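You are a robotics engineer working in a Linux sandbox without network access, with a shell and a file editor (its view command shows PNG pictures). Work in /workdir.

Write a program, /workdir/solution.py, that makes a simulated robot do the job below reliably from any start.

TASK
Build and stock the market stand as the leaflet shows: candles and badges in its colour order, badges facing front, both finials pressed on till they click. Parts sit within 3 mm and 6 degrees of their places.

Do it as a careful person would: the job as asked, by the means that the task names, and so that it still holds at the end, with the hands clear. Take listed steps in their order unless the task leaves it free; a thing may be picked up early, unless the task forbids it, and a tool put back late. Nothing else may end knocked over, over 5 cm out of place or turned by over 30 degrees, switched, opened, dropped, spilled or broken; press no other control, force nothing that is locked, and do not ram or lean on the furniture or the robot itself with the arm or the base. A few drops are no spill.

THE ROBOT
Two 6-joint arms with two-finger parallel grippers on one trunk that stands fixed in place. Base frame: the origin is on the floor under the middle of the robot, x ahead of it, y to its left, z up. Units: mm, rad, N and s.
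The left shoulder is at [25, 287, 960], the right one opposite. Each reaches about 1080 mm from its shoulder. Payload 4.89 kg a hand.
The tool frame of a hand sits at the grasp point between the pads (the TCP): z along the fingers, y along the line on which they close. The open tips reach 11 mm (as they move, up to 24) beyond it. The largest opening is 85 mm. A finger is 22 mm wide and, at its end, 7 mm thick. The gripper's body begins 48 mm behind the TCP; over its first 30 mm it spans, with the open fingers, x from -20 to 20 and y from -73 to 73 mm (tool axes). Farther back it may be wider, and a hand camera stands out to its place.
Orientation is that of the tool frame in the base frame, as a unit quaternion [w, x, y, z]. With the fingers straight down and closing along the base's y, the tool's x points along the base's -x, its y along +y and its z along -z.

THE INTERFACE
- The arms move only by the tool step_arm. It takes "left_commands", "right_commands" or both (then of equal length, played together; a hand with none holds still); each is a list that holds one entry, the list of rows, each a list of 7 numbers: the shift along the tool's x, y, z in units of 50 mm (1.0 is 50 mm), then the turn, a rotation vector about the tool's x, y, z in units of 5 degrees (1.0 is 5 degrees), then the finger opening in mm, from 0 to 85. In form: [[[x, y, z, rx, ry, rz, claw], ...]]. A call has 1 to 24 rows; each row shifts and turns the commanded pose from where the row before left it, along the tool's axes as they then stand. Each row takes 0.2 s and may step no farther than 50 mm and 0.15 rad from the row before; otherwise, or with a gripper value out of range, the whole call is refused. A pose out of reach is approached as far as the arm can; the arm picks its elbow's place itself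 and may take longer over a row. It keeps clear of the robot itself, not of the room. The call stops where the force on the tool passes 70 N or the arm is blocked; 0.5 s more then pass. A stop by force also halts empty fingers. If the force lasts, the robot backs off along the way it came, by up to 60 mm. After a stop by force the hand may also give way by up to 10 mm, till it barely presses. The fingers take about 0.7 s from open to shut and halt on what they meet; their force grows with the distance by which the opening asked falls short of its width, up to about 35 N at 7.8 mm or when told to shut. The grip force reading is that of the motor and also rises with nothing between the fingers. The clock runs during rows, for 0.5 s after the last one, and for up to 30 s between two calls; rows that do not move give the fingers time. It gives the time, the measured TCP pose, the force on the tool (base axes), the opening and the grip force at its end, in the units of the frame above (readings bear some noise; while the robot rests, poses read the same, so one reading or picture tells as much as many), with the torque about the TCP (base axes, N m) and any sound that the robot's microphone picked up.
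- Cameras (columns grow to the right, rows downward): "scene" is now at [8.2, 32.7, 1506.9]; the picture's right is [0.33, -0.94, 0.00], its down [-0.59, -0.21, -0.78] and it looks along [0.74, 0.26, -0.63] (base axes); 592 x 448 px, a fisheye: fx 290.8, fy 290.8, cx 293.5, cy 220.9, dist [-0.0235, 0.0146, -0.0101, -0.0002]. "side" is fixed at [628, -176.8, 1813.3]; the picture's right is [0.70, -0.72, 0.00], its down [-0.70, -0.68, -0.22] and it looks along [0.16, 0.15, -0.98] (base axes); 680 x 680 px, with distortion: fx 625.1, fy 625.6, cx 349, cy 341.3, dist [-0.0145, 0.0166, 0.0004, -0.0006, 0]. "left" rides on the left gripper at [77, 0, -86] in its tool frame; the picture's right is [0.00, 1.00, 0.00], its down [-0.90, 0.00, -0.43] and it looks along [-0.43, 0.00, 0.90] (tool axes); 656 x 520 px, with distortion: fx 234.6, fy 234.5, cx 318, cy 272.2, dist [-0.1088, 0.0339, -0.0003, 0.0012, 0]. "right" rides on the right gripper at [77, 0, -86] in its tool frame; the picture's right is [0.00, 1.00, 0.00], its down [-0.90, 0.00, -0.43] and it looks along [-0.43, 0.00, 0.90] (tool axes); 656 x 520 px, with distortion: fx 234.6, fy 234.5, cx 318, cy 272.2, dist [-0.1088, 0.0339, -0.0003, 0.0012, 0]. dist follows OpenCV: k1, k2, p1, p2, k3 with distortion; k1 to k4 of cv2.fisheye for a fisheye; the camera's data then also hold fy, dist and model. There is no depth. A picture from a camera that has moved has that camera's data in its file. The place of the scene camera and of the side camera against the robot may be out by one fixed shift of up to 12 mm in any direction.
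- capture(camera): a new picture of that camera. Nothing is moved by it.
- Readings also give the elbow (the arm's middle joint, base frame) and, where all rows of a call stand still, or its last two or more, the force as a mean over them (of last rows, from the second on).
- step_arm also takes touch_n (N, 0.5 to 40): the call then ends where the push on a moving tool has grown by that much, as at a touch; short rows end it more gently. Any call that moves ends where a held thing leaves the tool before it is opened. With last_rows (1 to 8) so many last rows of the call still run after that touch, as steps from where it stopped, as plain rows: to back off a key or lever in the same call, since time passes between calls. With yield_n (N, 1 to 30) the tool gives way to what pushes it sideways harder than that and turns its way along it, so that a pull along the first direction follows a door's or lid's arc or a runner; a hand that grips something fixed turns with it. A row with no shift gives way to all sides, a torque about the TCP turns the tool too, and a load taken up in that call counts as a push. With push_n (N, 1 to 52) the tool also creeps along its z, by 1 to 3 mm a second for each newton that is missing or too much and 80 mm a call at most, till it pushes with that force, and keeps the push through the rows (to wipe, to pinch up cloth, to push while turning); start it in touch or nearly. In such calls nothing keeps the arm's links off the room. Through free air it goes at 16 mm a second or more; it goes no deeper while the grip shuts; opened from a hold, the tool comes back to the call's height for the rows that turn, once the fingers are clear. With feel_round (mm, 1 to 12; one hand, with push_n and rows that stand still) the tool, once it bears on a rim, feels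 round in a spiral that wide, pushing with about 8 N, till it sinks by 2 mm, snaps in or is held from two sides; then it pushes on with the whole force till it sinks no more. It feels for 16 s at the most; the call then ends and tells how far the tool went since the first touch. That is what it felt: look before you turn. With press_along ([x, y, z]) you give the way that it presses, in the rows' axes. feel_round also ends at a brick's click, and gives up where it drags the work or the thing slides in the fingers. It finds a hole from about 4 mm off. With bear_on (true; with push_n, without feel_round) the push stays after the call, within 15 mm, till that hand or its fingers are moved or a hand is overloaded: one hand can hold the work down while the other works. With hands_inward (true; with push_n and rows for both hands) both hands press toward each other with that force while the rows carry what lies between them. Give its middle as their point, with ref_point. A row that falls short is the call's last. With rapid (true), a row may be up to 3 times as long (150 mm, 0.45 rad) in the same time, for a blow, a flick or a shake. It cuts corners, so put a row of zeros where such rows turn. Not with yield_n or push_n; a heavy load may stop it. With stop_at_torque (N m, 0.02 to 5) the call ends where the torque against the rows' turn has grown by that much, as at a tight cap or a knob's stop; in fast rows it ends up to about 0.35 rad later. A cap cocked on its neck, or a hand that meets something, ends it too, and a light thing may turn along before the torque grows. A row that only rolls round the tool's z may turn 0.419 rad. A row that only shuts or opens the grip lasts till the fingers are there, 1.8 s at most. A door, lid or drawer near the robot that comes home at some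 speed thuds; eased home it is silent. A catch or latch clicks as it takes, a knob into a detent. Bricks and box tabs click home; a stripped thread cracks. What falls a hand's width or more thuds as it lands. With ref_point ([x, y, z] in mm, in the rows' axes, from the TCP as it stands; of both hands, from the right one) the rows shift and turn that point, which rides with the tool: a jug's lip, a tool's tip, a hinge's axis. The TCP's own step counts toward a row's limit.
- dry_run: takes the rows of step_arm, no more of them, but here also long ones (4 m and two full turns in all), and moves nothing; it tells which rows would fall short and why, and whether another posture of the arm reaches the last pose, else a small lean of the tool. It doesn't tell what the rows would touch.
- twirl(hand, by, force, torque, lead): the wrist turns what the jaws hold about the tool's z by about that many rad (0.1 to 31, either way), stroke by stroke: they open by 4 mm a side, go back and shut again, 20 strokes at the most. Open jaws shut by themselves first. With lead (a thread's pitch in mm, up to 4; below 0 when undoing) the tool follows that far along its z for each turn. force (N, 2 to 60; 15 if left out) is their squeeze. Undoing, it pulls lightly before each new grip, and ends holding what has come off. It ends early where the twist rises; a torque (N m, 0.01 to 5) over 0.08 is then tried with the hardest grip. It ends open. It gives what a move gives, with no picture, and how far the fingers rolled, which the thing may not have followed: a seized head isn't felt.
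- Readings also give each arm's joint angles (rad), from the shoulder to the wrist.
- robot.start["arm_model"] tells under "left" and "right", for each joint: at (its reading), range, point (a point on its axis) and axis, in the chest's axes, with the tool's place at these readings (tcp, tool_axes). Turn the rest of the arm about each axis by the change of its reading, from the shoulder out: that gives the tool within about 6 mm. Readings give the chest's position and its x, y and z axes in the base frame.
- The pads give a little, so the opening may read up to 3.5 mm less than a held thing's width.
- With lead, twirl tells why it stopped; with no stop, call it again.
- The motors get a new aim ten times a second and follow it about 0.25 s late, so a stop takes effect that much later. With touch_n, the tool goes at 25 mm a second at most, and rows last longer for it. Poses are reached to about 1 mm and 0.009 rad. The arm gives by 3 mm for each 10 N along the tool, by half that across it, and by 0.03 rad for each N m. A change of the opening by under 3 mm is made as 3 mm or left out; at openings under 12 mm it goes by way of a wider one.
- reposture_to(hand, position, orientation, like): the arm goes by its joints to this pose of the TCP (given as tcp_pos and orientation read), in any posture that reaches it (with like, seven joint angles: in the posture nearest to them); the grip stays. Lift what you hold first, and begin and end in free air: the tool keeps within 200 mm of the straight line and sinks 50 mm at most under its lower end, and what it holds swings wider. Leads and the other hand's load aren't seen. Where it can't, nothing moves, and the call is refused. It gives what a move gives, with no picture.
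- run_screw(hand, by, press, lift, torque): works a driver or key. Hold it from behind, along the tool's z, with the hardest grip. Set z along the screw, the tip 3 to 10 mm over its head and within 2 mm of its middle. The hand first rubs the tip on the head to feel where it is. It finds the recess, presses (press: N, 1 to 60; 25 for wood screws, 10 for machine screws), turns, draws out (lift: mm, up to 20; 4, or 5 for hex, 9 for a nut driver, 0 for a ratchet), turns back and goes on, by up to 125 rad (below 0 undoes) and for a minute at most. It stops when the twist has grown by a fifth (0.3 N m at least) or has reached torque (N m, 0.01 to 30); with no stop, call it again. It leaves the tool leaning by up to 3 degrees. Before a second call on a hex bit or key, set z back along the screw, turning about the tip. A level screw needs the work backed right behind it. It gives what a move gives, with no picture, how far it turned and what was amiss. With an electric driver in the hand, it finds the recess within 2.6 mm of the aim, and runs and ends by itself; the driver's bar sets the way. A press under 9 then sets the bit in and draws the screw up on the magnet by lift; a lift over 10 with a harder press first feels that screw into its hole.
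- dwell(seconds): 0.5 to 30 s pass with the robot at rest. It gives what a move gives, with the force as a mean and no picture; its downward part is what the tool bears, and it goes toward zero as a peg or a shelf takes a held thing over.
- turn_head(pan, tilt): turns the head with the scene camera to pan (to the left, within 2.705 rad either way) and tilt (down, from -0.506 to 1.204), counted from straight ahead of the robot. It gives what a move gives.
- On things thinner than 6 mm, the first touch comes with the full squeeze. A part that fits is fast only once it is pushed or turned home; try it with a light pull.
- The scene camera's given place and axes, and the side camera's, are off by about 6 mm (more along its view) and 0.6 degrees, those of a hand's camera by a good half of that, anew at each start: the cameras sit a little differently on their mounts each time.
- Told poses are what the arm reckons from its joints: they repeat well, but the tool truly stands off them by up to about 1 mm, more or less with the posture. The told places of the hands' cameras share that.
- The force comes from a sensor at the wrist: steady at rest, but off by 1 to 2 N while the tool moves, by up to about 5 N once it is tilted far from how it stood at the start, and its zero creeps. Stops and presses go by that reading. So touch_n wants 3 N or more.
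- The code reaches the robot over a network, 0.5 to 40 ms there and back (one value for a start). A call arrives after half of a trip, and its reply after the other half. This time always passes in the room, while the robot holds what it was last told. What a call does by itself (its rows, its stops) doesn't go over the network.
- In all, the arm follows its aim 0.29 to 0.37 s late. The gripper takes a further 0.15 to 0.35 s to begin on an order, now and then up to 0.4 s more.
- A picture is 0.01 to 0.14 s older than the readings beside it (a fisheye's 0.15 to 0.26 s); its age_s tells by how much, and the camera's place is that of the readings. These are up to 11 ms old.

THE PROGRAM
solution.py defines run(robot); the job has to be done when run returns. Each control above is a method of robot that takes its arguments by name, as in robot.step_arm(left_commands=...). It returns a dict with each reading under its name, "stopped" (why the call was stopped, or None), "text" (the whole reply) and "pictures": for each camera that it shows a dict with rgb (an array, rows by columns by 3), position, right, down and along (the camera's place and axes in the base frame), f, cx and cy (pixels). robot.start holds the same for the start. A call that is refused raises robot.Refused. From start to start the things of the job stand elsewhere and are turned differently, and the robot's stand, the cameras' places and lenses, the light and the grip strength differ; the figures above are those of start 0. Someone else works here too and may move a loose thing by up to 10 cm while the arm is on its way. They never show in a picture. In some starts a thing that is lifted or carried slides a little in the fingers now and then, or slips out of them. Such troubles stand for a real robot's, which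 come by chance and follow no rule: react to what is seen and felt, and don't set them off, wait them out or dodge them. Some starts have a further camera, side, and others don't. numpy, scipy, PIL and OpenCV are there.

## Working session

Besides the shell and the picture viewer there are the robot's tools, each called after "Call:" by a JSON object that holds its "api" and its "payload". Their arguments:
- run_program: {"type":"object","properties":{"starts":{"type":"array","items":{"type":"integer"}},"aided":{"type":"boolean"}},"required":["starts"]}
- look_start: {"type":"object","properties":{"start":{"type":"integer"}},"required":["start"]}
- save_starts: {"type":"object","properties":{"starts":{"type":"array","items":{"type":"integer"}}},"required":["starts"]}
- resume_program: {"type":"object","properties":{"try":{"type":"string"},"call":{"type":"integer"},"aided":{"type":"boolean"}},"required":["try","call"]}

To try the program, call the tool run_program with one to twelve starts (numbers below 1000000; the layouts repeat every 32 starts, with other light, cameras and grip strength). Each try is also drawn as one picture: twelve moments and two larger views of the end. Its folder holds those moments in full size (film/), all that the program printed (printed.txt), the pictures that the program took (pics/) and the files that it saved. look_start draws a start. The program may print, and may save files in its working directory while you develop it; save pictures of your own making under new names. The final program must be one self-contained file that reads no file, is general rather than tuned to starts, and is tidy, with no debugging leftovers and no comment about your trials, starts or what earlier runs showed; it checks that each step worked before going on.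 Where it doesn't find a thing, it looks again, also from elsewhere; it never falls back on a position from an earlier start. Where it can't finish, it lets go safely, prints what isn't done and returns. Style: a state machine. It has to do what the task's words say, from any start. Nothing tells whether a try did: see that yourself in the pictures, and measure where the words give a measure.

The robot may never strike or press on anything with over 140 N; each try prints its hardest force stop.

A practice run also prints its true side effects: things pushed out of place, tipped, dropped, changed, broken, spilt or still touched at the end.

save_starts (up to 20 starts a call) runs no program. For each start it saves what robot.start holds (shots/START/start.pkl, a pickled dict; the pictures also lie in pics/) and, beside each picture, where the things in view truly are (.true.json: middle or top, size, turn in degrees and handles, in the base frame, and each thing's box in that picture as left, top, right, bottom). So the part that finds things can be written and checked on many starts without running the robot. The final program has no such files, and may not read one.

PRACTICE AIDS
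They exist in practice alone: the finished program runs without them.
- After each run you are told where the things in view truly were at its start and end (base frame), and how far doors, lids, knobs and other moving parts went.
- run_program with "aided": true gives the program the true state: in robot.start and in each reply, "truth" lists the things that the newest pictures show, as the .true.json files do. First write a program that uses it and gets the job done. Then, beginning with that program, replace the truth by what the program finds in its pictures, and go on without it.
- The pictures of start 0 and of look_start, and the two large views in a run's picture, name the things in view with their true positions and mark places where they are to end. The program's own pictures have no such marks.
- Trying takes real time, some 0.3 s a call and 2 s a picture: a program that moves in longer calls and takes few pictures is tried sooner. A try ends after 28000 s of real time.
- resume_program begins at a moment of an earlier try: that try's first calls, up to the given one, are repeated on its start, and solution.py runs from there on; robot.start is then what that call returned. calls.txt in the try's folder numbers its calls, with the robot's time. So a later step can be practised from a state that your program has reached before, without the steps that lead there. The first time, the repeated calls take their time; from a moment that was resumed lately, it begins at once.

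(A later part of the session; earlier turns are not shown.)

```bash
cd /workdir && cat src/c_fit.py src/d_find.py
```

```text
# ---------------------------------------------------------------------------
# Pictures, and fitting shapes to their edges
# ---------------------------------------------------------------------------

EDGE_NOISE = 0.8                # pixels; generous, as neighbouring samples err together
MOUNT_SPREAD = (4.0, 0.45)      # mm and degrees by which a camera may sit off its told place
POSE_SPREAD = (0.5, 0.1)        # the same for the pose that a picture was taken from

TABLE_COLOUR = np.array([163.0, 168.0, 161.0])      # what the table top is balanced to

# Colour: hue range in degrees, saturation range, brightness range.
COLOURS = {
    "wood": ((20, 70), (0.09, 0.62), (90, 999)),
    "cream": ((-180, 180), (0.0, 0.45), (110, 999)),
    "white": ((-180, 180), (0.0, 0.135), (196, 999)),
    "grey": ((-180, 180), (0.0, 0.11), (50, 215)),
    "dark": ((-180, 180), (0.0, 1.0), (0, 150)),
    "reddish": ((-45, 12), (0.22, 1.0), (60, 999)),
    "greenish": ((90, 200), (0.14, 1.0), (30, 999)),
    "brown": ((5, 34), (0.25, 0.9), (18, 190)),
    "amber": ((16, 40), (0.45, 1.0), (70, 999)),
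    "teal": ((162, 198), (0.33, 1.0), (35, 999)),
    "pink": ((-72, -10), (0.06, 0.7), (70, 999)),
    "red": ((-14, 11), (0.45, 1.0), (45, 999)),
    "orange": ((14, 40), (0.55, 1.0), (60, 999)),
    "yellow": ((40, 64), (0.5, 1.0), (70, 999)),
    "green": ((95, 156), (0.3, 1.0), (25, 999)),
    "blue": ((204, 240), (0.4, 1.0), (30, 999)),
    "purple": ((250, 296), (0.3, 1.0), (30, 999)),
}


def hsv_of(rgb):
    hsv = cv2.cvtColor(np.asarray(rgb, np.float32).reshape(-1, 1, 3), cv2.COLOR_RGB2HSV)
    return [channel.reshape(rgb.shape[:-1]) for channel in hsv[:, 0].T]


def is_colour(rgb, name):
    hue, sat, val = hsv_of(rgb)
    (h0, h1), (s0, s1), (v0, v1) = COLOURS[name]
    return ((hue - h0) % 360 <= h1 - h0) & (sat >= s0) & (sat <= s1) & (val >= v0) & (val <= v1)


def likeness(rgb, name):
    """From 0 to 1: how near colours are to the named one's hue, and how strong."""
    hue, sat, _ = hsv_of(rgb)
    off = (hue - np.mean(COLOURS[name][0]) + 180) % 360 - 180
    return np.exp(-(off / 24) ** 2) * np.clip((sat - 0.05) / 0.3, 0, 1)


def level_grid(xs, ys, cell, z):
    x, y = np.meshgrid(np.arange(*xs, cell), np.arange(*ys, cell), indexing="ij")
    return np.stack([x, y, np.full_like(x, z)], -1)


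def camera_pose(picture):
    u, _, vt = np.linalg.svd(np.array([picture["right"], picture["down"], picture["along"]], float).T)
    return pose(picture["position"], u @ vt)


class View:
    """A hand camera's picture with the pose that it was taken from."""

    def __init__(self, hand, picture, opening):
        self.hand, self.opening = hand, opening
        self.rgb = np.asarray(picture["rgb"], np.float32)
        self.told_tool = camera_pose(picture) @ inverse(hand.told_mount)
        self.focal = np.array([picture["f"], picture.get("fy", picture["f"])], float)
        self.centre = np.array([picture["cx"], picture["cy"]], float)
        self.dist = np.r_[picture.get("dist", []), np.zeros(5)][:5]
        self.wobble = np.zeros(6)
        self.balance()

    def balance(self):
        """Even out exposure and colour cast by the grey of the table top."""
        points = level_grid((620, 1060), (-520, 560), 10.0, TABLE_Z).reshape(-1, 3)
        seen = self.colours(self.pixels(points[self.shows(points)]))
        grey = seen[(seen.min(1) > 0.78 * seen.max(1)) & (seen[:, 1] > seen[:, 0] - 8) & (seen[:, 1] < 225)]
        if len(grey) > 300:
            self.hand.gain = (TABLE_COLOUR / np.median(grey, 0)).astype(np.float32)
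        self.rgb = self.rgb * self.hand.gain

    @property
    def eye(self):
        return nudged(self.told_tool @ self.hand.mount, self.wobble)

    @property
    def tool(self):
        return self.eye @ inverse(self.hand.mount)

    def lens(self, local):
        """Pixels of points given in the camera's axes."""
        k1, k2, p1, p2, k3 = self.dist
        depth = np.maximum(local[..., 2], 1.0)
        x, y = local[..., 0] / depth, local[..., 1] / depth
        r2 = np.minimum(x * x + y * y, 3.5)
        radial = 1 + r2 * (k1 + r2 * (k2 + r2 * k3))
        bent = np.stack([x * radial + 2 * p1 * x * y + p2 * (r2 + 2 * x * x),
                         y * radial + p1 * (r2 + 2 * y * y) + 2 * p2 * x * y], -1)
        return np.clip(bent, -9, 9) * self.focal + self.centre

    def pixels(self, points):
        return self.lens(carry(inverse(self.eye), points))

    def inside(self, uv, margin=6):
        height, width = self.rgb.shape[:2]
        return ((uv[..., 0] > margin) & (uv[..., 0] < width - 1 - margin)
                & (uv[..., 1] > margin) & (uv[..., 1] < height - 1 - margin))

    def shows(self, points):
        """Which points are in the picture and not behind the gripper."""
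        gripper = np.vstack([finger_boxes(self.opening), PALM])
        shown = self.inside(self.pixels(points))
        shown[shown] = ~hidden(self.eye[:3, 3], points[shown], [(self.tool, gripper)], 1.0, 2.0)
        return shown

    def moved_to(self, tool):
        """A stand-in for the view that the camera would have with the tool there."""
        view = copy.copy(self)
        view.told_tool, view.wobble = tool, np.zeros(6)
        return view

    def coverage(self, thing):
        """How much of a thing is in sight, and how large."""
        points = carry(thing.world(), thing.shape.rows[::3, :3])
        return (self.shows(points) / np.linalg.norm(points - self.eye[:3, 3], axis=1) ** 0.5).sum()

    def colours(self, uv):
        flat = uv.reshape(-1, 2).astype(np.float32)
        padded = np.zeros((-(-max(len(flat), 1) // 512) * 512, 2), np.float32)
        padded[:len(flat)] = flat
        out = cv2.remap(self.rgb, padded.reshape(-1, 512, 2), None, cv2.INTER_LINEAR,
                        borderMode=cv2.BORDER_REPLICATE)
        return out.reshape(-1, 3)[:len(flat)].reshape(*uv.shape[:-1], 3)


def hidden(eye, points, solids, grow, slack):
    """Which points are hidden from eye by the solids, each a pose with its boxes."""
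    blocked = np.zeros(len(points), bool)
    for T, boxes in solids:
        back = inverse(T)
        start = carry(back, eye)
        ray = carry(back, points) - start
        length = np.linalg.norm(ray, axis=1)
        ray = np.where(np.abs(ray) < 1e-6, 1e-6, ray)[:, None]
        half = np.maximum(boxes[:, 3:] + grow, 0.05)
        a, b = (boxes[:, :3] - half - start) / ray, (boxes[:, :3] + half - start) / ray
        enter, leave = np.minimum(a, b).max(2), np.maximum(a, b).min(2)
        blocked |= ((enter < leave) & (leave > 0) & (enter < (1 - slack / length)[:, None])).any(1)
    return blocked


def visible_edges(view, thing, others):
    """A thing's edge samples that the view shows: rows, pixels, outward normals, creases and trust."""
    T, eye = thing.world(view), view.eye[:3, 3]
    local_eye = carry(inverse(T), eye)
    rows = thing.shape.edges_from(local_eye)
    sight = unit(local_eye - rows[:, :3])
    shows_a, shows_b = (sight * rows[:, 6:9]).sum(1) > 0.03, (sight * rows[:, 13:16]).sum(1) > 0.03
    keep = np.where(rows[:, 20] == OUTLINE, shows_a | shows_b, shows_a) & view.shows(carry(T, rows[:, :3]))
    rows, shows_a, shows_b = rows[keep], shows_a[keep], shows_b[keep]
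    world = carry(T, rows[:, :3])
    uv = view.pixels(world)
    along = view.pixels(carry(T, rows[:, :3] + rows[:, 3:6])) - uv
    normal = unit(along[:, ::-1] * (1, -1))
    width_a, width_b = [((view.pixels(carry(T, rows[:, :3] + rows[:, i:i + 3] * rows[:, i + 3:i + 4])) - uv)
                         * normal).sum(1) for i in (9, 16)]
    normal *= -np.sign(np.where(shows_a, width_a, width_b))[:, None]
    narrow = (shows_a & (np.abs(width_a) < 2.2)) | (shows_b & (np.abs(width_b) < 2.2) & (rows[:, 20] == OUTLINE))
    crease = shows_a & shows_b & (rows[:, 20] == OUTLINE)
    keep = (np.linalg.norm(along, axis=1) > 0.25) & ~(narrow & crease)
    keep &= ~hidden(eye, world, [(T, thing.shape.cores)], -0.4, 1.2)
    keep &= ~hidden(eye, world, [(o.world(view), o.shape.boxes) for o in others if o is not thing], 0.3, 3.0)
    trust = np.where(narrow, 0.4, 1.0) * np.where(crease, 0.6, 1.0)
    return rows[keep], uv[keep], normal[keep], crease[keep], trust[keep]


class Match:
    """For each of a thing's edge samples in a view, the edges within reach pixels that could be it."""

    def __init__(self, view, thing, others, reach):
        self.view, self.thing = view, thing
        rows, uv, self.normal, self.crease, trust = visible_edges(view, thing, others)
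        self.points, kind = rows[:, :3], rows[:, 20]
        if len(rows) == 0:
            return
        across = np.arange(-reach - 3, reach + 3.1, 0.5)
        tangent = self.normal[:, ::-1] * (1, -1)
        grid = (uv[:, None, None] + across[None, :, None, None] * self.normal[:, None, None]
                + np.array([-1.5, -0.5, 0.5, 1.5])[None, None, :, None] * tangent[:, None, None])
        profile = view.colours(grid).mean(2)
        slope = 2 * gaussian_filter1d(profile, 1.3, axis=1, order=1, mode="nearest")
        strength = np.linalg.norm(slope, axis=2)
        own = is_colour(profile, thing.colour)
        if (kind == PAINT).any():
            own = np.where((kind == PAINT)[:, None], is_colour(profile, "red"), own | is_colour(profile, "red"))
        here, before, after = strength[:, 6:-6], strength[:, 5:-7], strength[:, 7:-5]
        good = (here > before) & (here >= after) & (here > 4.0) & (own[:, 3:-9] | own[:, 1:-11])
        good &= (kind != RIM)[:, None] | (slope[:, 6:-6].sum(2) < 0)
        score = np.where(good, here, 0.0)
        score = np.where(score > 0.3 * score.max(1, keepdims=True), score, 0.0)
        offset = across[6:-6] + 0.25 * (before - after) / np.minimum(before + after - 2 * here, -1e-6)
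        best = np.argsort(-score, 1)[:, :3]
        score = np.take_along_axis(score, best, 1)
        self.found = ((uv * self.normal).sum(1)[:, None]
                      + np.where(score > 0, np.take_along_axis(offset, best, 1), 1e3))
        self.trust = trust[:, None] * np.minimum(score / 15.0, 1.0)

    def errors(self):
        """Pixels from each sample to its nearest candidate, their weights, and the samples in the camera's axes."""
        local = carry(inverse(self.view.eye) @ self.thing.world(self.view), self.points)
        errors = self.found - (self.view.lens(local) * self.normal).sum(1)[:, None]
        nearest = np.abs(errors).argmin(1)[:, None]
        return np.take_along_axis(errors, nearest, 1)[:, 0], np.take_along_axis(self.trust, nearest, 1)[:, 0], local


def matches_of(views, things, others, reach):
    found = [Match(view, thing, others, reach) for view in views for thing in things]
    return [match for match in found if len(match.points)]


def edge_count(views, things, others):
    """How many of the things' outline samples lie on an edge of the pictures, and how many are in sight."""
    errors = [m.errors()[0][~m.crease] for m in matches_of(views, things, others, 2)]
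    errors = np.concatenate(errors) if errors else np.zeros(0)
    return int((np.abs(errors) < 1.2).sum()), len(errors)


def agreement(views, things, others):
    found, in_sight = edge_count(views, things, others)
    return found / max(in_sight, 10)


def presence(views, thing, others):
    """The share of a thing's body, as far as the views show it, that has its colour."""
    boxes = thing.shape.cores
    spots = np.array(list(itertools.product((-0.7, -0.25, 0.25, 0.7), repeat=3)))
    body = (boxes[:, None, :3] + spots * boxes[:, None, 3:]).reshape(-1, 3)
    shares = np.repeat(boxes[:, 3:].prod(1) / boxes[:, 3:].prod(1).sum(), len(spots)) / len(spots)
    coloured = in_sight = 0.0
    for view in views:
        points = carry(thing.world(view), body)
        solids = [(other.world(view), other.shape.boxes) for other in others if other is not thing]
        seen = view.shows(points) & ~hidden(view.eye[:3, 3], points, solids, 0.0, 1.0)
        in_sight += shares[seen].sum()
        coloured += shares[seen & is_colour(view.colours(view.pixels(points)), thing.colour)].sum()
    return coloured / max(in_sight, 0.1)


def fit(views, free, others, reaches=(6, 3, 2), calibrate=False):
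    """Move things until their edges lie on those of the pictures.

    free maps each thing to the spread that its pose may have: mm along and degrees about its
    own axes. With calibrate the cameras' mounts move too.
    """
    hands = list(dict.fromkeys(view.hand for view in views)) if calibrate else []
    owners = {**free, **dict.fromkeys(views, POSE_SPREAD), **dict.fromkeys(hands, MOUNT_SPREAD)}
    column = {owner: slice(6 * i, 6 * i + 6) for i, owner in enumerate(owners)}
    spread = np.array([np.repeat(values, 6 // len(values)) for values in owners.values()], float)
    stiffness = 1 / np.maximum(np.c_[spread[:, :3], np.radians(spread[:, 3:])].ravel(), 1e-6) ** 2
    start = {thing: thing.pose @ pose(thing.pivot) for thing in free}

    for reach in reaches:
        matches = matches_of(views, free, others, reach)
        for cutoff in np.geomspace(reach + 1.0, max(1.2, reach / 3), 4):
            drift = np.concatenate([twist_between(start[t], t.pose @ pose(t.pivot)) for t in free]
                                   + [v.wobble for v in views] + [twist_between(h.told_mount, h.mount) for h in hands])
            H, g = np.diag(stiffness), -stiffness * drift
            for match in matches:
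                view = match.view
                error, weight, local = match.errors()
                weight = weight * np.maximum(1 - (error / cutoff) ** 2, 0) ** 2 / EDGE_NOISE ** 2
                uv = view.lens(local)
                slope = np.stack([((view.lens(local + 0.05 * e) - uv) * match.normal).sum(1) / 0.05
                                  for e in np.eye(3)], 1)
                blocks = {}
                for thing in match.thing.lineage():
                    if thing in free:
                        frame = inverse(view.eye) @ thing.world(view) @ pose(thing.pivot)
                        own = slope @ frame[:3, :3]
                        blocks[thing] = np.c_[own, np.cross(carry(inverse(frame), local), own)]
                if match.thing.holder is not view.hand:
                    for owner in (view, view.hand) if calibrate else (view,):
                        blocks[owner] = -np.c_[slope, np.cross(local, slope)]
                J, used = np.hstack(list(blocks.values())), np.r_[tuple(column[owner] for owner in blocks)]
                H[np.ix_(used, used)] += J.T @ (J * weight[:, None])
                g[used] += J.T @ (weight * np.clip(error, -50, 50))
            step = np.linalg.solve(H, g)
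            for thing in free:
                thing.pose = nudged(thing.pose @ pose(thing.pivot), step[column[thing]]) @ pose(-thing.pivot)
            for view in views:
                view.wobble = view.wobble + step[column[view]]
            for hand in hands:
                hand.mount = nudged(hand.mount, step[column[hand]])


# ---------------------------------------------------------------------------
# Finding things on the table
# ---------------------------------------------------------------------------

WORK_AREA = ((520.0, 1280.0), (-640.0, 700.0))
CELL = 4.0


class ColourMap:
    """What some views say about the colours on level planes over the table: 1 yes, -1 no, 0 not seen."""

    def __init__(self, views, known=(), area=WORK_AREA):
        self.views, self.area = views, area
        self.solids = [(thing.world(), thing.shape.boxes) for thing in known]
        self.levels, self.layers = {}, {}

    def level(self, z):
        if z not in self.levels:
            points = level_grid(*self.area, CELL, z)
            flat, self.levels[z] = points.reshape(-1, 3), []
            for view in self.views:
                seen = view.shows(flat)
                seen[seen] = ~hidden(view.eye[:3, 3], flat[seen], self.solids, 2.0, 6.0)
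                self.levels[z].append((seen.reshape(points.shape[:2]), view.colours(view.pixels(points))))
        return self.levels[z]

    def layer(self, z, colour):
        z = TABLE_Z + 6.0 * round((z - TABLE_Z) / 6.0)
        if (z, colour) not in self.layers:
            votes = sum(seen * (2.0 * is_colour(rgb, colour) - 1) for seen, rgb in self.level(z))
            count = sum(seen.astype(float) for seen, _ in self.level(z))
            self.layers[z, colour] = np.pad((votes / np.maximum(count, 1)).astype(np.float32), 60)
        return self.layers[z, colour]

    def places(self, marks, stance, yaws, count):
        """The best level places for a thing with these marks that stands like stance: score and pose."""
        points = carry(stance, [point for point, _, _ in marks])
        layers = [self.layer(point[2], colour) for point, (_, colour, _) in zip(points, marks)]
        weights = np.array([weight for _, _, weight in marks], np.float32)
        rows, columns = np.array(layers[0].shape) - 120
        scores = np.zeros((len(yaws), rows, columns), np.float32)
        for score, yaw in zip(scores, yaws):
            cells = np.round(carry(turn(EZ, yaw), points)[:, :2] / CELL).astype(int) + 60
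            for (i, j), layer, weight in zip(cells, layers, weights / np.abs(weights).sum()):
                score += weight * layer[i:i + rows, j:j + columns]
        found = []
        for _ in range(count):
            k, i, j = np.unravel_index(scores.argmax(), scores.shape)
            place = shift(self.area[0][0] + i * CELL, self.area[1][0] + j * CELL) @ turn(EZ, yaws[k]) @ stance
            found.append((float(scores[k, i, j]), place))
            alike = np.abs((np.asarray(yaws) - yaws[k] + 180) % 360 - 180) < 20
            scores[alike, max(i - 4, 0):i + 5, max(j - 4, 0):j + 5] = -9
        return found

    def room_around(self, thing):
        """A function that tells how far points lie inside the free table top, were the thing not there."""
        points = level_grid(*self.area, CELL, TABLE_Z)
        own = (np.abs(carry(inverse(thing.world()), points)[..., :2]) < thing.shape.boxes[0, 3:5] + 6).all(-1)
        free = cv2.medianBlur(np.uint8(own | (self.layer(TABLE_Z, "grey")[60:-60, 60:-60] > 0)), 3)
        room = CELL * (distance_transform_edt(free) - distance_transform_edt(1 - free))

        def room_at(spots):
            cells = np.round((spots[..., :2] - points[0, 0, :2]) / CELL).astype(int)
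            return room[tuple(np.moveaxis(np.clip(cells, 0, np.array(room.shape) - 1), -1, 0))]
        return room_at


def best_order(table, colours):
    """The likeliest order of the colours and its lead over the next, from a table [guess, place, colour]."""
    scores = {order: np.sqrt(table[:, range(len(order)), order]).mean(1).max()
              for order in itertools.permutations(range(len(colours)))}
    first, second = sorted(scores, key=scores.get, reverse=True)[:2]
    return [colours[i] for i in first], scores[first] - scores[second]


def read_row(view, leaflet, spots, colours):
    """The order in which the leaflet shows the colours at its spots, and how sure that is."""
    guesses, patch = level_grid((-7, 7.1), (-5, 5.1), 1.0, 0.0), level_grid((-2, 2.1), (-2, 2.1), 2.0, 0.0)
    points = guesses.reshape(-1, 1, 1, 3) + np.array(spots)[:, None] + patch.reshape(-1, 3)
    points = carry(leaflet.world() @ SHEET, points)
    around = carry(leaflet.world() @ SHEET, level_grid((-45, 5), (15, 85), 5.0, 0.0).reshape(-1, 3))
    rgb = view.colours(view.pixels(points)) / np.median(view.colours(view.pixels(around)), 0)
    return best_order(np.stack([(likeness(rgb, name) * view.shows(points)).mean(2) for name in colours], 2), colours)


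FULL_TURN, HALF_TURN = np.arange(-180, 180, 3.0), np.arange(-90, 90, 2.0)
ON_TABLE = (6, 6, 0, 0, 0, 3)
LEANING = (8, 8, 0.3, 0.3, 0.05, 4)
ON_RACK = (8, 8, 6, 1, 6, 3)
```

```bash
cd /workdir && cat src/e_arm.py src/f_plan.py
```

```text
# ---------------------------------------------------------------------------
# The arms
# ---------------------------------------------------------------------------

DOWN = turn(EY, 180)            # the tool with its fingers down and its camera on the robot's side
ARM_LENGTH = 817.0              # upper arm and forearm
WRIST_LINK, TOOL_LENGTH = 100.0, 242.0
MAX_STRETCH = ARM_LENGTH - 9.0
MAX_ROLL = 168.0
WRIST_BOX = np.array([[0, 0, 0, 55, 55, 55]], float)


class Trouble(Exception):
    """A step did not work out."""


def tool_pose(position, yaw=0.0, tilt=0.0, cant=0.0):
    """Tilt swings the fingers away from the camera's side; cant swings them along the closing line."""
    return pose(position) @ turn(EZ, yaw) @ turn(EX, cant) @ turn(EY, -tilt) @ DOWN


def tool_angles(T):
    yaw, cant, pitch = Rotation.from_matrix((T @ DOWN)[:3, :3]).as_euler("ZXY", degrees=True)
    return np.array([yaw, -pitch, cant])


class Hand:
    """One arm with its gripper and camera."""

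    def __init__(self, robot, name):
        self.robot, self.name = robot, name
        self.sign = 1.0 if name == "left" else -1.0
        start, model = robot.start, robot.start["arm_model"][name]
        points = np.array(model["point"], float)
        self.shoulder = points[0] + start["chest position"]
        self.offset = float((points[5] - points[0]) @ np.array(model["axis"][1]))
        u, _, vt = np.linalg.svd(np.array(model["tool_axes"], float).T)
        self.told_mount = inverse(pose(start[name + "_tcp_pos"], u @ vt)) @ camera_pose(start["pictures"][name])
        self.mount, self.gain = self.told_mount.copy(), np.ones(3, np.float32)
        self.claw, self.load, self.skew = 85.0, None, np.eye(4)
        self.note(start)

    def note(self, reply):
        w, x, y, z = reply[self.name + "_orientation"]
        self.tool = pose(reply[self.name + "_tcp_pos"], Rotation.from_quat([x, y, z, w]).as_matrix()) @ self.skew
        self.force = np.array(reply[self.name + "_force"], float)
        self.opening = float(reply[self.name + "_opening"])
        self.stopped, self.text = reply.get("stopped"), reply.get("text", "")

    def posture(self, T):
        """Stretch of the arm, roll of the last joint, and the places of the wrist's joints, for tool poses."""
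        x, z = T[..., :3, 0], T[..., :3, 2]
        wrist = T[..., :3, 3] - TOOL_LENGTH * z
        dx, dy = wrist[..., 0] - self.shoulder[0], wrist[..., 1] - self.shoulder[1]
        heading = np.arctan2(dy, dx) - np.arcsin(np.clip(self.offset / np.hypot(dx, dy), -1, 1))
        across = np.stack([-np.sin(heading), np.cos(heading), 0 * heading], -1)
        link = unit(np.cross(z, across))
        knuckle = wrist - WRIST_LINK * link
        forearm_end = knuckle - self.offset * across
        roll = np.degrees(np.arctan2((np.cross(link, x) * z).sum(-1), -(link * x).sum(-1)))
        return np.linalg.norm(forearm_end - self.shoulder, axis=-1), roll, (knuckle, forearm_end)

    def strain(self, T):
        """How awkward tool poses are for the arm; endless where it cannot reach them."""
        stretch, roll, _ = self.posture(T)
        cost = (np.maximum(stretch - 750, 0) / 45) ** 2 + (np.maximum(np.abs(roll) - 135, 0) / 25) ** 2
        return np.where((stretch <= MAX_STRETCH) & (np.abs(roll) <= MAX_ROLL), cost + (roll / 250) ** 2, np.inf)

    def within_reach(self, T):
        """The pose, drawn level toward the shoulder as far as is needed to reach it."""
        for _ in range(8):
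            excess = self.posture(T)[0] - MAX_STRETCH
            if excess <= 0:
                break
            T = pose(unit((self.shoulder - T[:3, 3]) * (1, 1, 0)) * (excess + 1.0)) @ T
        return T

    def solids(self, T, opening):
        wrist = [(pose(point), WRIST_BOX) for point in self.posture(T)[2]]
        return [(T, np.vstack([finger_boxes(opening), HAND_BODY]))] + wrist

    def line(self, A, B, step=45.0):
        """Poses from A to B, turning the way round that the last joint allows."""
        first, last = tool_angles(A), tool_angles(B)
        wanted = self.posture(B)[1] - self.posture(A)[1]
        change = last - first
        change[0] -= 360 * np.round((change[0] - wanted) / 360)
        count = int(max(1, np.ceil(distance(A, B) / step), np.ceil(np.abs(change).sum() / 8.0)))
        poses = [tool_pose(A[:3, 3] + s * (B[:3, 3] - A[:3, 3]), *(first + s * change))
                 for s in np.arange(1, count + 1) / count]
        return [self.within_reach(T) for T in poses[:-1]] + [B]

    def follow(self, poses, **options):
        """Go through the poses; False where the move was stopped."""
        rows, last = [], self.tool
        for T in poses:
            twist = twist_between(last, T)
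            count = int(max(1, np.ceil(np.linalg.norm(twist[:3]) / 49), np.ceil(np.linalg.norm(twist[3:]) / 0.145)))
            for i in range(count):
                along = spin(twist[3:] * i / count).T @ twist[:3]
                rows.append([*along / count / 50, *np.degrees(twist[3:]) / count / 5])
            last = T
        for chunk in np.array_split(np.array(rows), -(-len(rows) // 24)):
            self.send(chunk, **options)
            if self.stopped:
                return False
        return True

    def send(self, rows, **options):
        commands = [[[float(v) for v in row] + [float(self.claw)] for row in rows]]
        self.note(self.robot.step_arm(**{self.name + "_commands": commands}, **options))

    def go(self, T, step=45.0, **options):
        return self.follow(self.line(self.tool, T, step), **options)

    def glide(self, offset, step=45.0, **options):
        """Shift the tool without turning it."""
        count = int(np.ceil(max(np.linalg.norm(offset), 0.1) / step))
        return self.follow([pose(np.array(offset) * (i + 1) / count) @ self.tool for i in range(count)], **options)

    def rise(self, height, step=45.0, **options):
        return self.glide((self.within_reach(shift(z=height) @ self.tool) - self.tool)[:3, 3], step, **options)

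    def press(self, force, **options):
        """Push straight down."""
        self.send(np.zeros((3, 6)), push_n=force, press_along=[float(v) for v in -self.tool[2, :3]], **options)

    def grip(self, opening):
        self.claw = opening
        self.send(np.zeros((1, 6)))

    def take(self, thing, held):
        """From now on the thing rides with the tool, at the pose held, and slides about the pads if at all."""
        self.load, thing.holder, thing.parent, thing.pose = thing, self, None, held
        thing.pivot = carry(inverse(held), (0, 0, 10))

    def look(self):
        return View(self, self.robot.capture(camera=self.name)["pictures"][self.name], self.opening)

    def trust(self, view):
        """Take the tool to be where a fitted view, just taken, has it."""
        self.skew = inverse(view.told_tool) @ view.tool
        self.tool = view.tool


# ---------------------------------------------------------------------------
# Planning: clearance, grips and routes
# ---------------------------------------------------------------------------

FAR = 30.0                      # wider gaps count as this wide
TABLE = (shift(z=TABLE_Z), np.array([[1000, 0, -50, 480, 900, 50]], float))
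TILTS = (-20, -10, 0, 8, 16, 24, 32, 40, 48)
PAD_WIDTH = 22.0


def box_set(solids):
    """Middles, axes and half sizes, in the base frame, of all the boxes of some solids."""
    return (np.vstack([carry(T, boxes[:, :3]) for T, boxes in solids]),
            np.vstack([np.broadcast_to(T[:3, :3].T, (len(boxes), 3, 3)) for T, boxes in solids]),
            np.vstack([boxes[:, 3:] for _, boxes in solids]))


def obstacles_of(things, table=True):
    return box_set([TABLE] * table + [(thing.world(), thing.shape.boxes) for thing in things])


def gaps(solids, obstacles):
    """For each box of the obstacles, the gap to the nearest box of the solids; below 0 where they overlap."""
    (middle_a, axes_a, half_a), (middle_b, axes_b, half_b) = box_set(solids), obstacles
    apart = middle_b[None] - middle_a[:, None]
    outside = np.maximum(np.abs(np.einsum("jkl,ijl->ijk", axes_b, apart)) - half_b, 0)
    i, j = np.nonzero(np.linalg.norm(outside, axis=2) - np.linalg.norm(half_a, axis=1)[:, None] < FAR)
    crossed = np.cross(axes_a[i][:, :, None], axes_b[j][:, None]).reshape(-1, 9, 3)
    ways = unit(np.concatenate([axes_a[i], axes_b[j], crossed + 1e-6 * EZ], 1))
    room = (np.abs(ways @ apart[i, j, :, None]) - np.abs(ways @ axes_a[i].transpose(0, 2, 1)) @ half_a[i, :, None]
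            - np.abs(ways @ axes_b[j].transpose(0, 2, 1)) @ half_b[j, :, None])
    result = np.full(len(middle_b), FAR)
    np.minimum.at(result, j, room.max((1, 2), initial=-np.inf))
    return result


class Handling:
    """How a kind of part is held and seated.

    A hold is a pose in the part's axes, at the lowest height of the finger tips, with the height
    over it where the pads should bear, and a cost. The part looks the same after each of its
    turns. It enters its seat by depth, and the hand is clear of it once it has risen by clear.
    """

    def __init__(self, kind, holds, width, turns, depth, clear, slack=9.0):
        self.kind, self.width, self.opening, self.depth, self.clear = kind, width, width + slack, depth, clear
        self.turns = np.array([turn(EZ, 360.0 * i / turns) for i in range(turns)])
        self.grips, body = [], box_set([(np.eye(4), SHAPES[kind].boxes)])
        for (hold, bearing, cost), tilt, flip in itertools.product(holds, TILTS, (0, 180) if turns == 1 else (0,)):
            grip = hold @ turn(EZ, flip) @ self.grip(bearing, tilt)
            if gaps([(grip, HAND_BODY)], body).min() > 3:
                self.grips.append((grip, cost + ((tilt - 8) / (24 if tilt > 8 else 18)) ** 2))

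    def grip(self, bearing, tilt):
        """The tool's pose over a hold, with the pads' lowest corner level with it and their middle over it."""
        t, tip = np.radians(max(abs(tilt), 0.01)), finger_reach(self.width)
        behind = bearing * np.tan(t)
        ahead = min(bearing / np.tan(t), PAD_WIDTH / np.cos(t) - behind)
        along = (behind - ahead) / 2 - tip * np.sin(t) + PAD_WIDTH / 2 * np.cos(t)
        return tool_pose((np.sign(tilt) * along, 0, tip * np.cos(t) + PAD_WIDTH / 2 * np.sin(t)), 0, tilt)

    def strains(self, hand, T, grip):
        """The tool's poses for a grip on each turn of a part at T, and their strain there and on the way up."""
        tools = T @ self.turns @ grip
        return tools, np.maximum(hand.strain(tools), hand.strain(shift(z=self.clear) @ tools))


def holds_along(floor, bearing):
    return [(shift(x, 0, floor), bearing, (x / 45) ** 2) for x in (0, -25, 25, -50, 50, -75, 75)]


HANDLING = {handling.kind: handling for handling in (
    Handling("base", [(shift(x, 0, 15.5) @ turn(EZ, 90), 2.5, 0) for x in (-140, 140)], 20, 1, 0, 25, slack=3.0),
    Handling("side", [(shift(10, 0, 42), 15, 0), (shift(30, 0, 56), 15, 0.8), (shift(-24, 0, 22), 15, 1.2)],
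             9, 1, 12, 66),
    Handling("candle shelf", holds_along(1.5, 6), 54, 2, 16, 35),
    Handling("badge shelf", holds_along(1.5, 6), 54, 2, 16, 35),
    Handling("badge", [(shift(0, -2, 21), 9, 0)], 6, 1, 9, 45),
    Handling("candle", [(shift(z=55), 12, 0)], 22, 24, 48, 60),
    Handling("post", [(shift(z=60), 13, 0), (shift(z=68), 9, 0.5)], 14, 24, 11, 72),
    Handling("sign", holds_along(14, 11), 16, 2, 45, 58),
    Handling("finial", [(shift(z=1.5), 5, 0)], 20, 24, 8, 30),
)}


def between_pads(held, grip):
    """A part's pose in the tool once the pads have squared and centred it; grip is the one aimed at."""
    aimed = inverse(grip)
    square = pose((0, 0, 10)) @ pose(axes=spin(np.cross(held[:3, 1], aimed[:3, 1]))) @ pose((0, 0, -10)) @ held
    return shift(y=aimed[1, 3] - square[1, 3]) @ square


def crowding(hand, tool, opening, obstacles):
    """A cost for what stands near the hand at a pose; endless where it would touch."""
    gap = gaps(hand.solids(tool, opening), obstacles)
    return ((np.maximum(8 - gap, 0) / 5) ** 2).sum() if gap.min() > 0.5 else np.inf


def roomiest(hand, tools, costs, opening, obstacles):
    """The cost and the index of the best of some tool poses, with their crowding counted in."""
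    best = (np.inf, 0)
    for i in np.argsort(costs):
        if costs[i] >= best[0]:
            break
        best = min(best, (costs[i] + crowding(hand, tools[i], opening, obstacles), i))
    return best


class Plan:
    """Which hand takes a part with which grip, and with which of its turns it takes and seats it."""

    def __init__(self, cost, part, hand, grip, pick_turn=np.eye(4), seat_turn=np.eye(4)):
        self.cost, self.part, self.hand, self.grip = cost, part, hand, grip
        self.pick_turn, self.seat_turn, self.handling = pick_turn, seat_turn, HANDLING[part.kind]


def plan_move(part, seat, hands, things):
    """The best plan that brings a part to the pose seat, or None."""
    handling, options, best = HANDLING[part.kind], [], None
    for hand, (grip, cost) in itertools.product(hands, handling.grips):
        pick, place = handling.strains(hand, part.world(), grip), handling.strains(hand, seat, grip)
        options.append((cost + pick[1].min() + place[1].min(), cost, hand, grip, pick, place))
    obstacles = obstacles_of([thing for thing in things if thing is not part])
    for least, cost, hand, grip, pick, place in sorted(options, key=lambda option: option[0]):
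        if least >= (best.cost if best else np.inf):
            break
        (cost_a, a), (cost_b, b) = [roomiest(hand, *end, handling.opening, obstacles) for end in (pick, place)]
        if cost + cost_a + cost_b < (best.cost if best else np.inf):
            best = Plan(cost + cost_a + cost_b, part, hand, grip, handling.turns[a], handling.turns[b])
    return best


def effort(bases, demands, hands, things):
    """For each of some poses of the base, what it costs to bring the demanded parts to their places on it."""
    total = np.zeros(len(bases))
    for part, place in demands:
        handling, least = HANDLING[part.kind], np.full(len(bases), 8.0)
        obstacles = obstacles_of([thing for thing in things if thing is not part])
        for hand, (grip, cost) in itertools.product(hands, handling.grips):
            cost += roomiest(hand, *handling.strains(hand, part.world(), grip), handling.opening, obstacles)[0]
            if np.isfinite(cost):
                least = np.minimum(least, cost + handling.strains(hand, (bases @ place)[:, None], grip)[1].min(1))
        total += least + least ** 2 / 3
    return total


def slide_path(A, B):
    """Poses of a thing that slides on the table from A to B."""
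    change = (yaw_of(B) - yaw_of(A) + 180) % 360 - 180
    steps = np.linspace(0, 1, 2 + int(distance(A, B) / 10 + abs(change) / 3))
    return np.array([pose(s * (B[:3, 3] - A[:3, 3])) @ A @ turn(EZ, s * change) for s in steps])


def plan_slide(base, demands, hands, things, room_at):
    """A plan and a goal for drawing the base to where the work is easiest; None where it is best left."""
    here, handling = base.world(), HANDLING["base"]
    rim = np.c_[base.shape.rows[:, :3], np.ones(len(base.shape.rows))][::3]

    def room(poses):
        return room_at((poses @ rim.T).transpose(0, 2, 1)).min(1)

    moves = np.array(list(itertools.product(range(-240, 41, 20), range(-140, 141, 20), range(-120, 121, 10))), float)
    goals = np.array([shift(x, y) @ here @ turn(EZ, yaw) for x, y, yaw in moves])
    moves, goals = moves[room(goals) > 6], goals[room(goals) > 6]
    efforts = effort(np.r_[[here], goals], demands, hands, things)
    best, least = None, efforts[0]
    costs = (efforts[1:] + np.maximum(24 - room(goals), 0) / 12
             + 2.0 + np.hypot(*moves[:, :2].T) / 120 + np.abs(moves[:, 2]) / 50)
    obstacles = obstacles_of([thing for thing in things if base not in thing.lineage()])
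    for i in np.argsort(costs):
        if costs[i] >= least:
            break
        path = slide_path(here, goals[i])
        squeeze = (np.maximum(4 - room(path).min(), 0) / 8) ** 2
        for hand, (grip, cost) in itertools.product(hands, handling.grips):
            cost += costs[i] + squeeze + handling.strains(hand, path[:, None], grip)[1].max()
            if cost < least:
                cost += max(crowding(hand, T @ grip, handling.opening, obstacles) for T in path[::2])
                if cost < least:
                    best, least = (Plan(cost, base, hand, grip), goals[i]), cost
    return best


def route(hand, goal, things):
    """Poses up, across and down to the goal, as low as keeps the hand and its load well clear."""
    obstacles = obstacles_of([thing for thing in things if thing is not hand.load])

    def clear(T):
        load = [(T @ hand.load.pose, hand.load.shape.boxes)] if hand.load else []
        return gaps(hand.solids(T, max(hand.opening, hand.claw)) + load, obstacles).min() > 16

    for z in np.arange(max(hand.tool[2, 3], goal[2, 3]), 1200, 15):
        up, over = hand.within_reach(at_height(hand.tool, z)), hand.within_reach(at_height(goal, z))
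        if all(clear(T) for T in [over, up] + hand.line(up, over, 15)):
            return up, over, goal
    raise Trouble("there is no free way for the hand")
```

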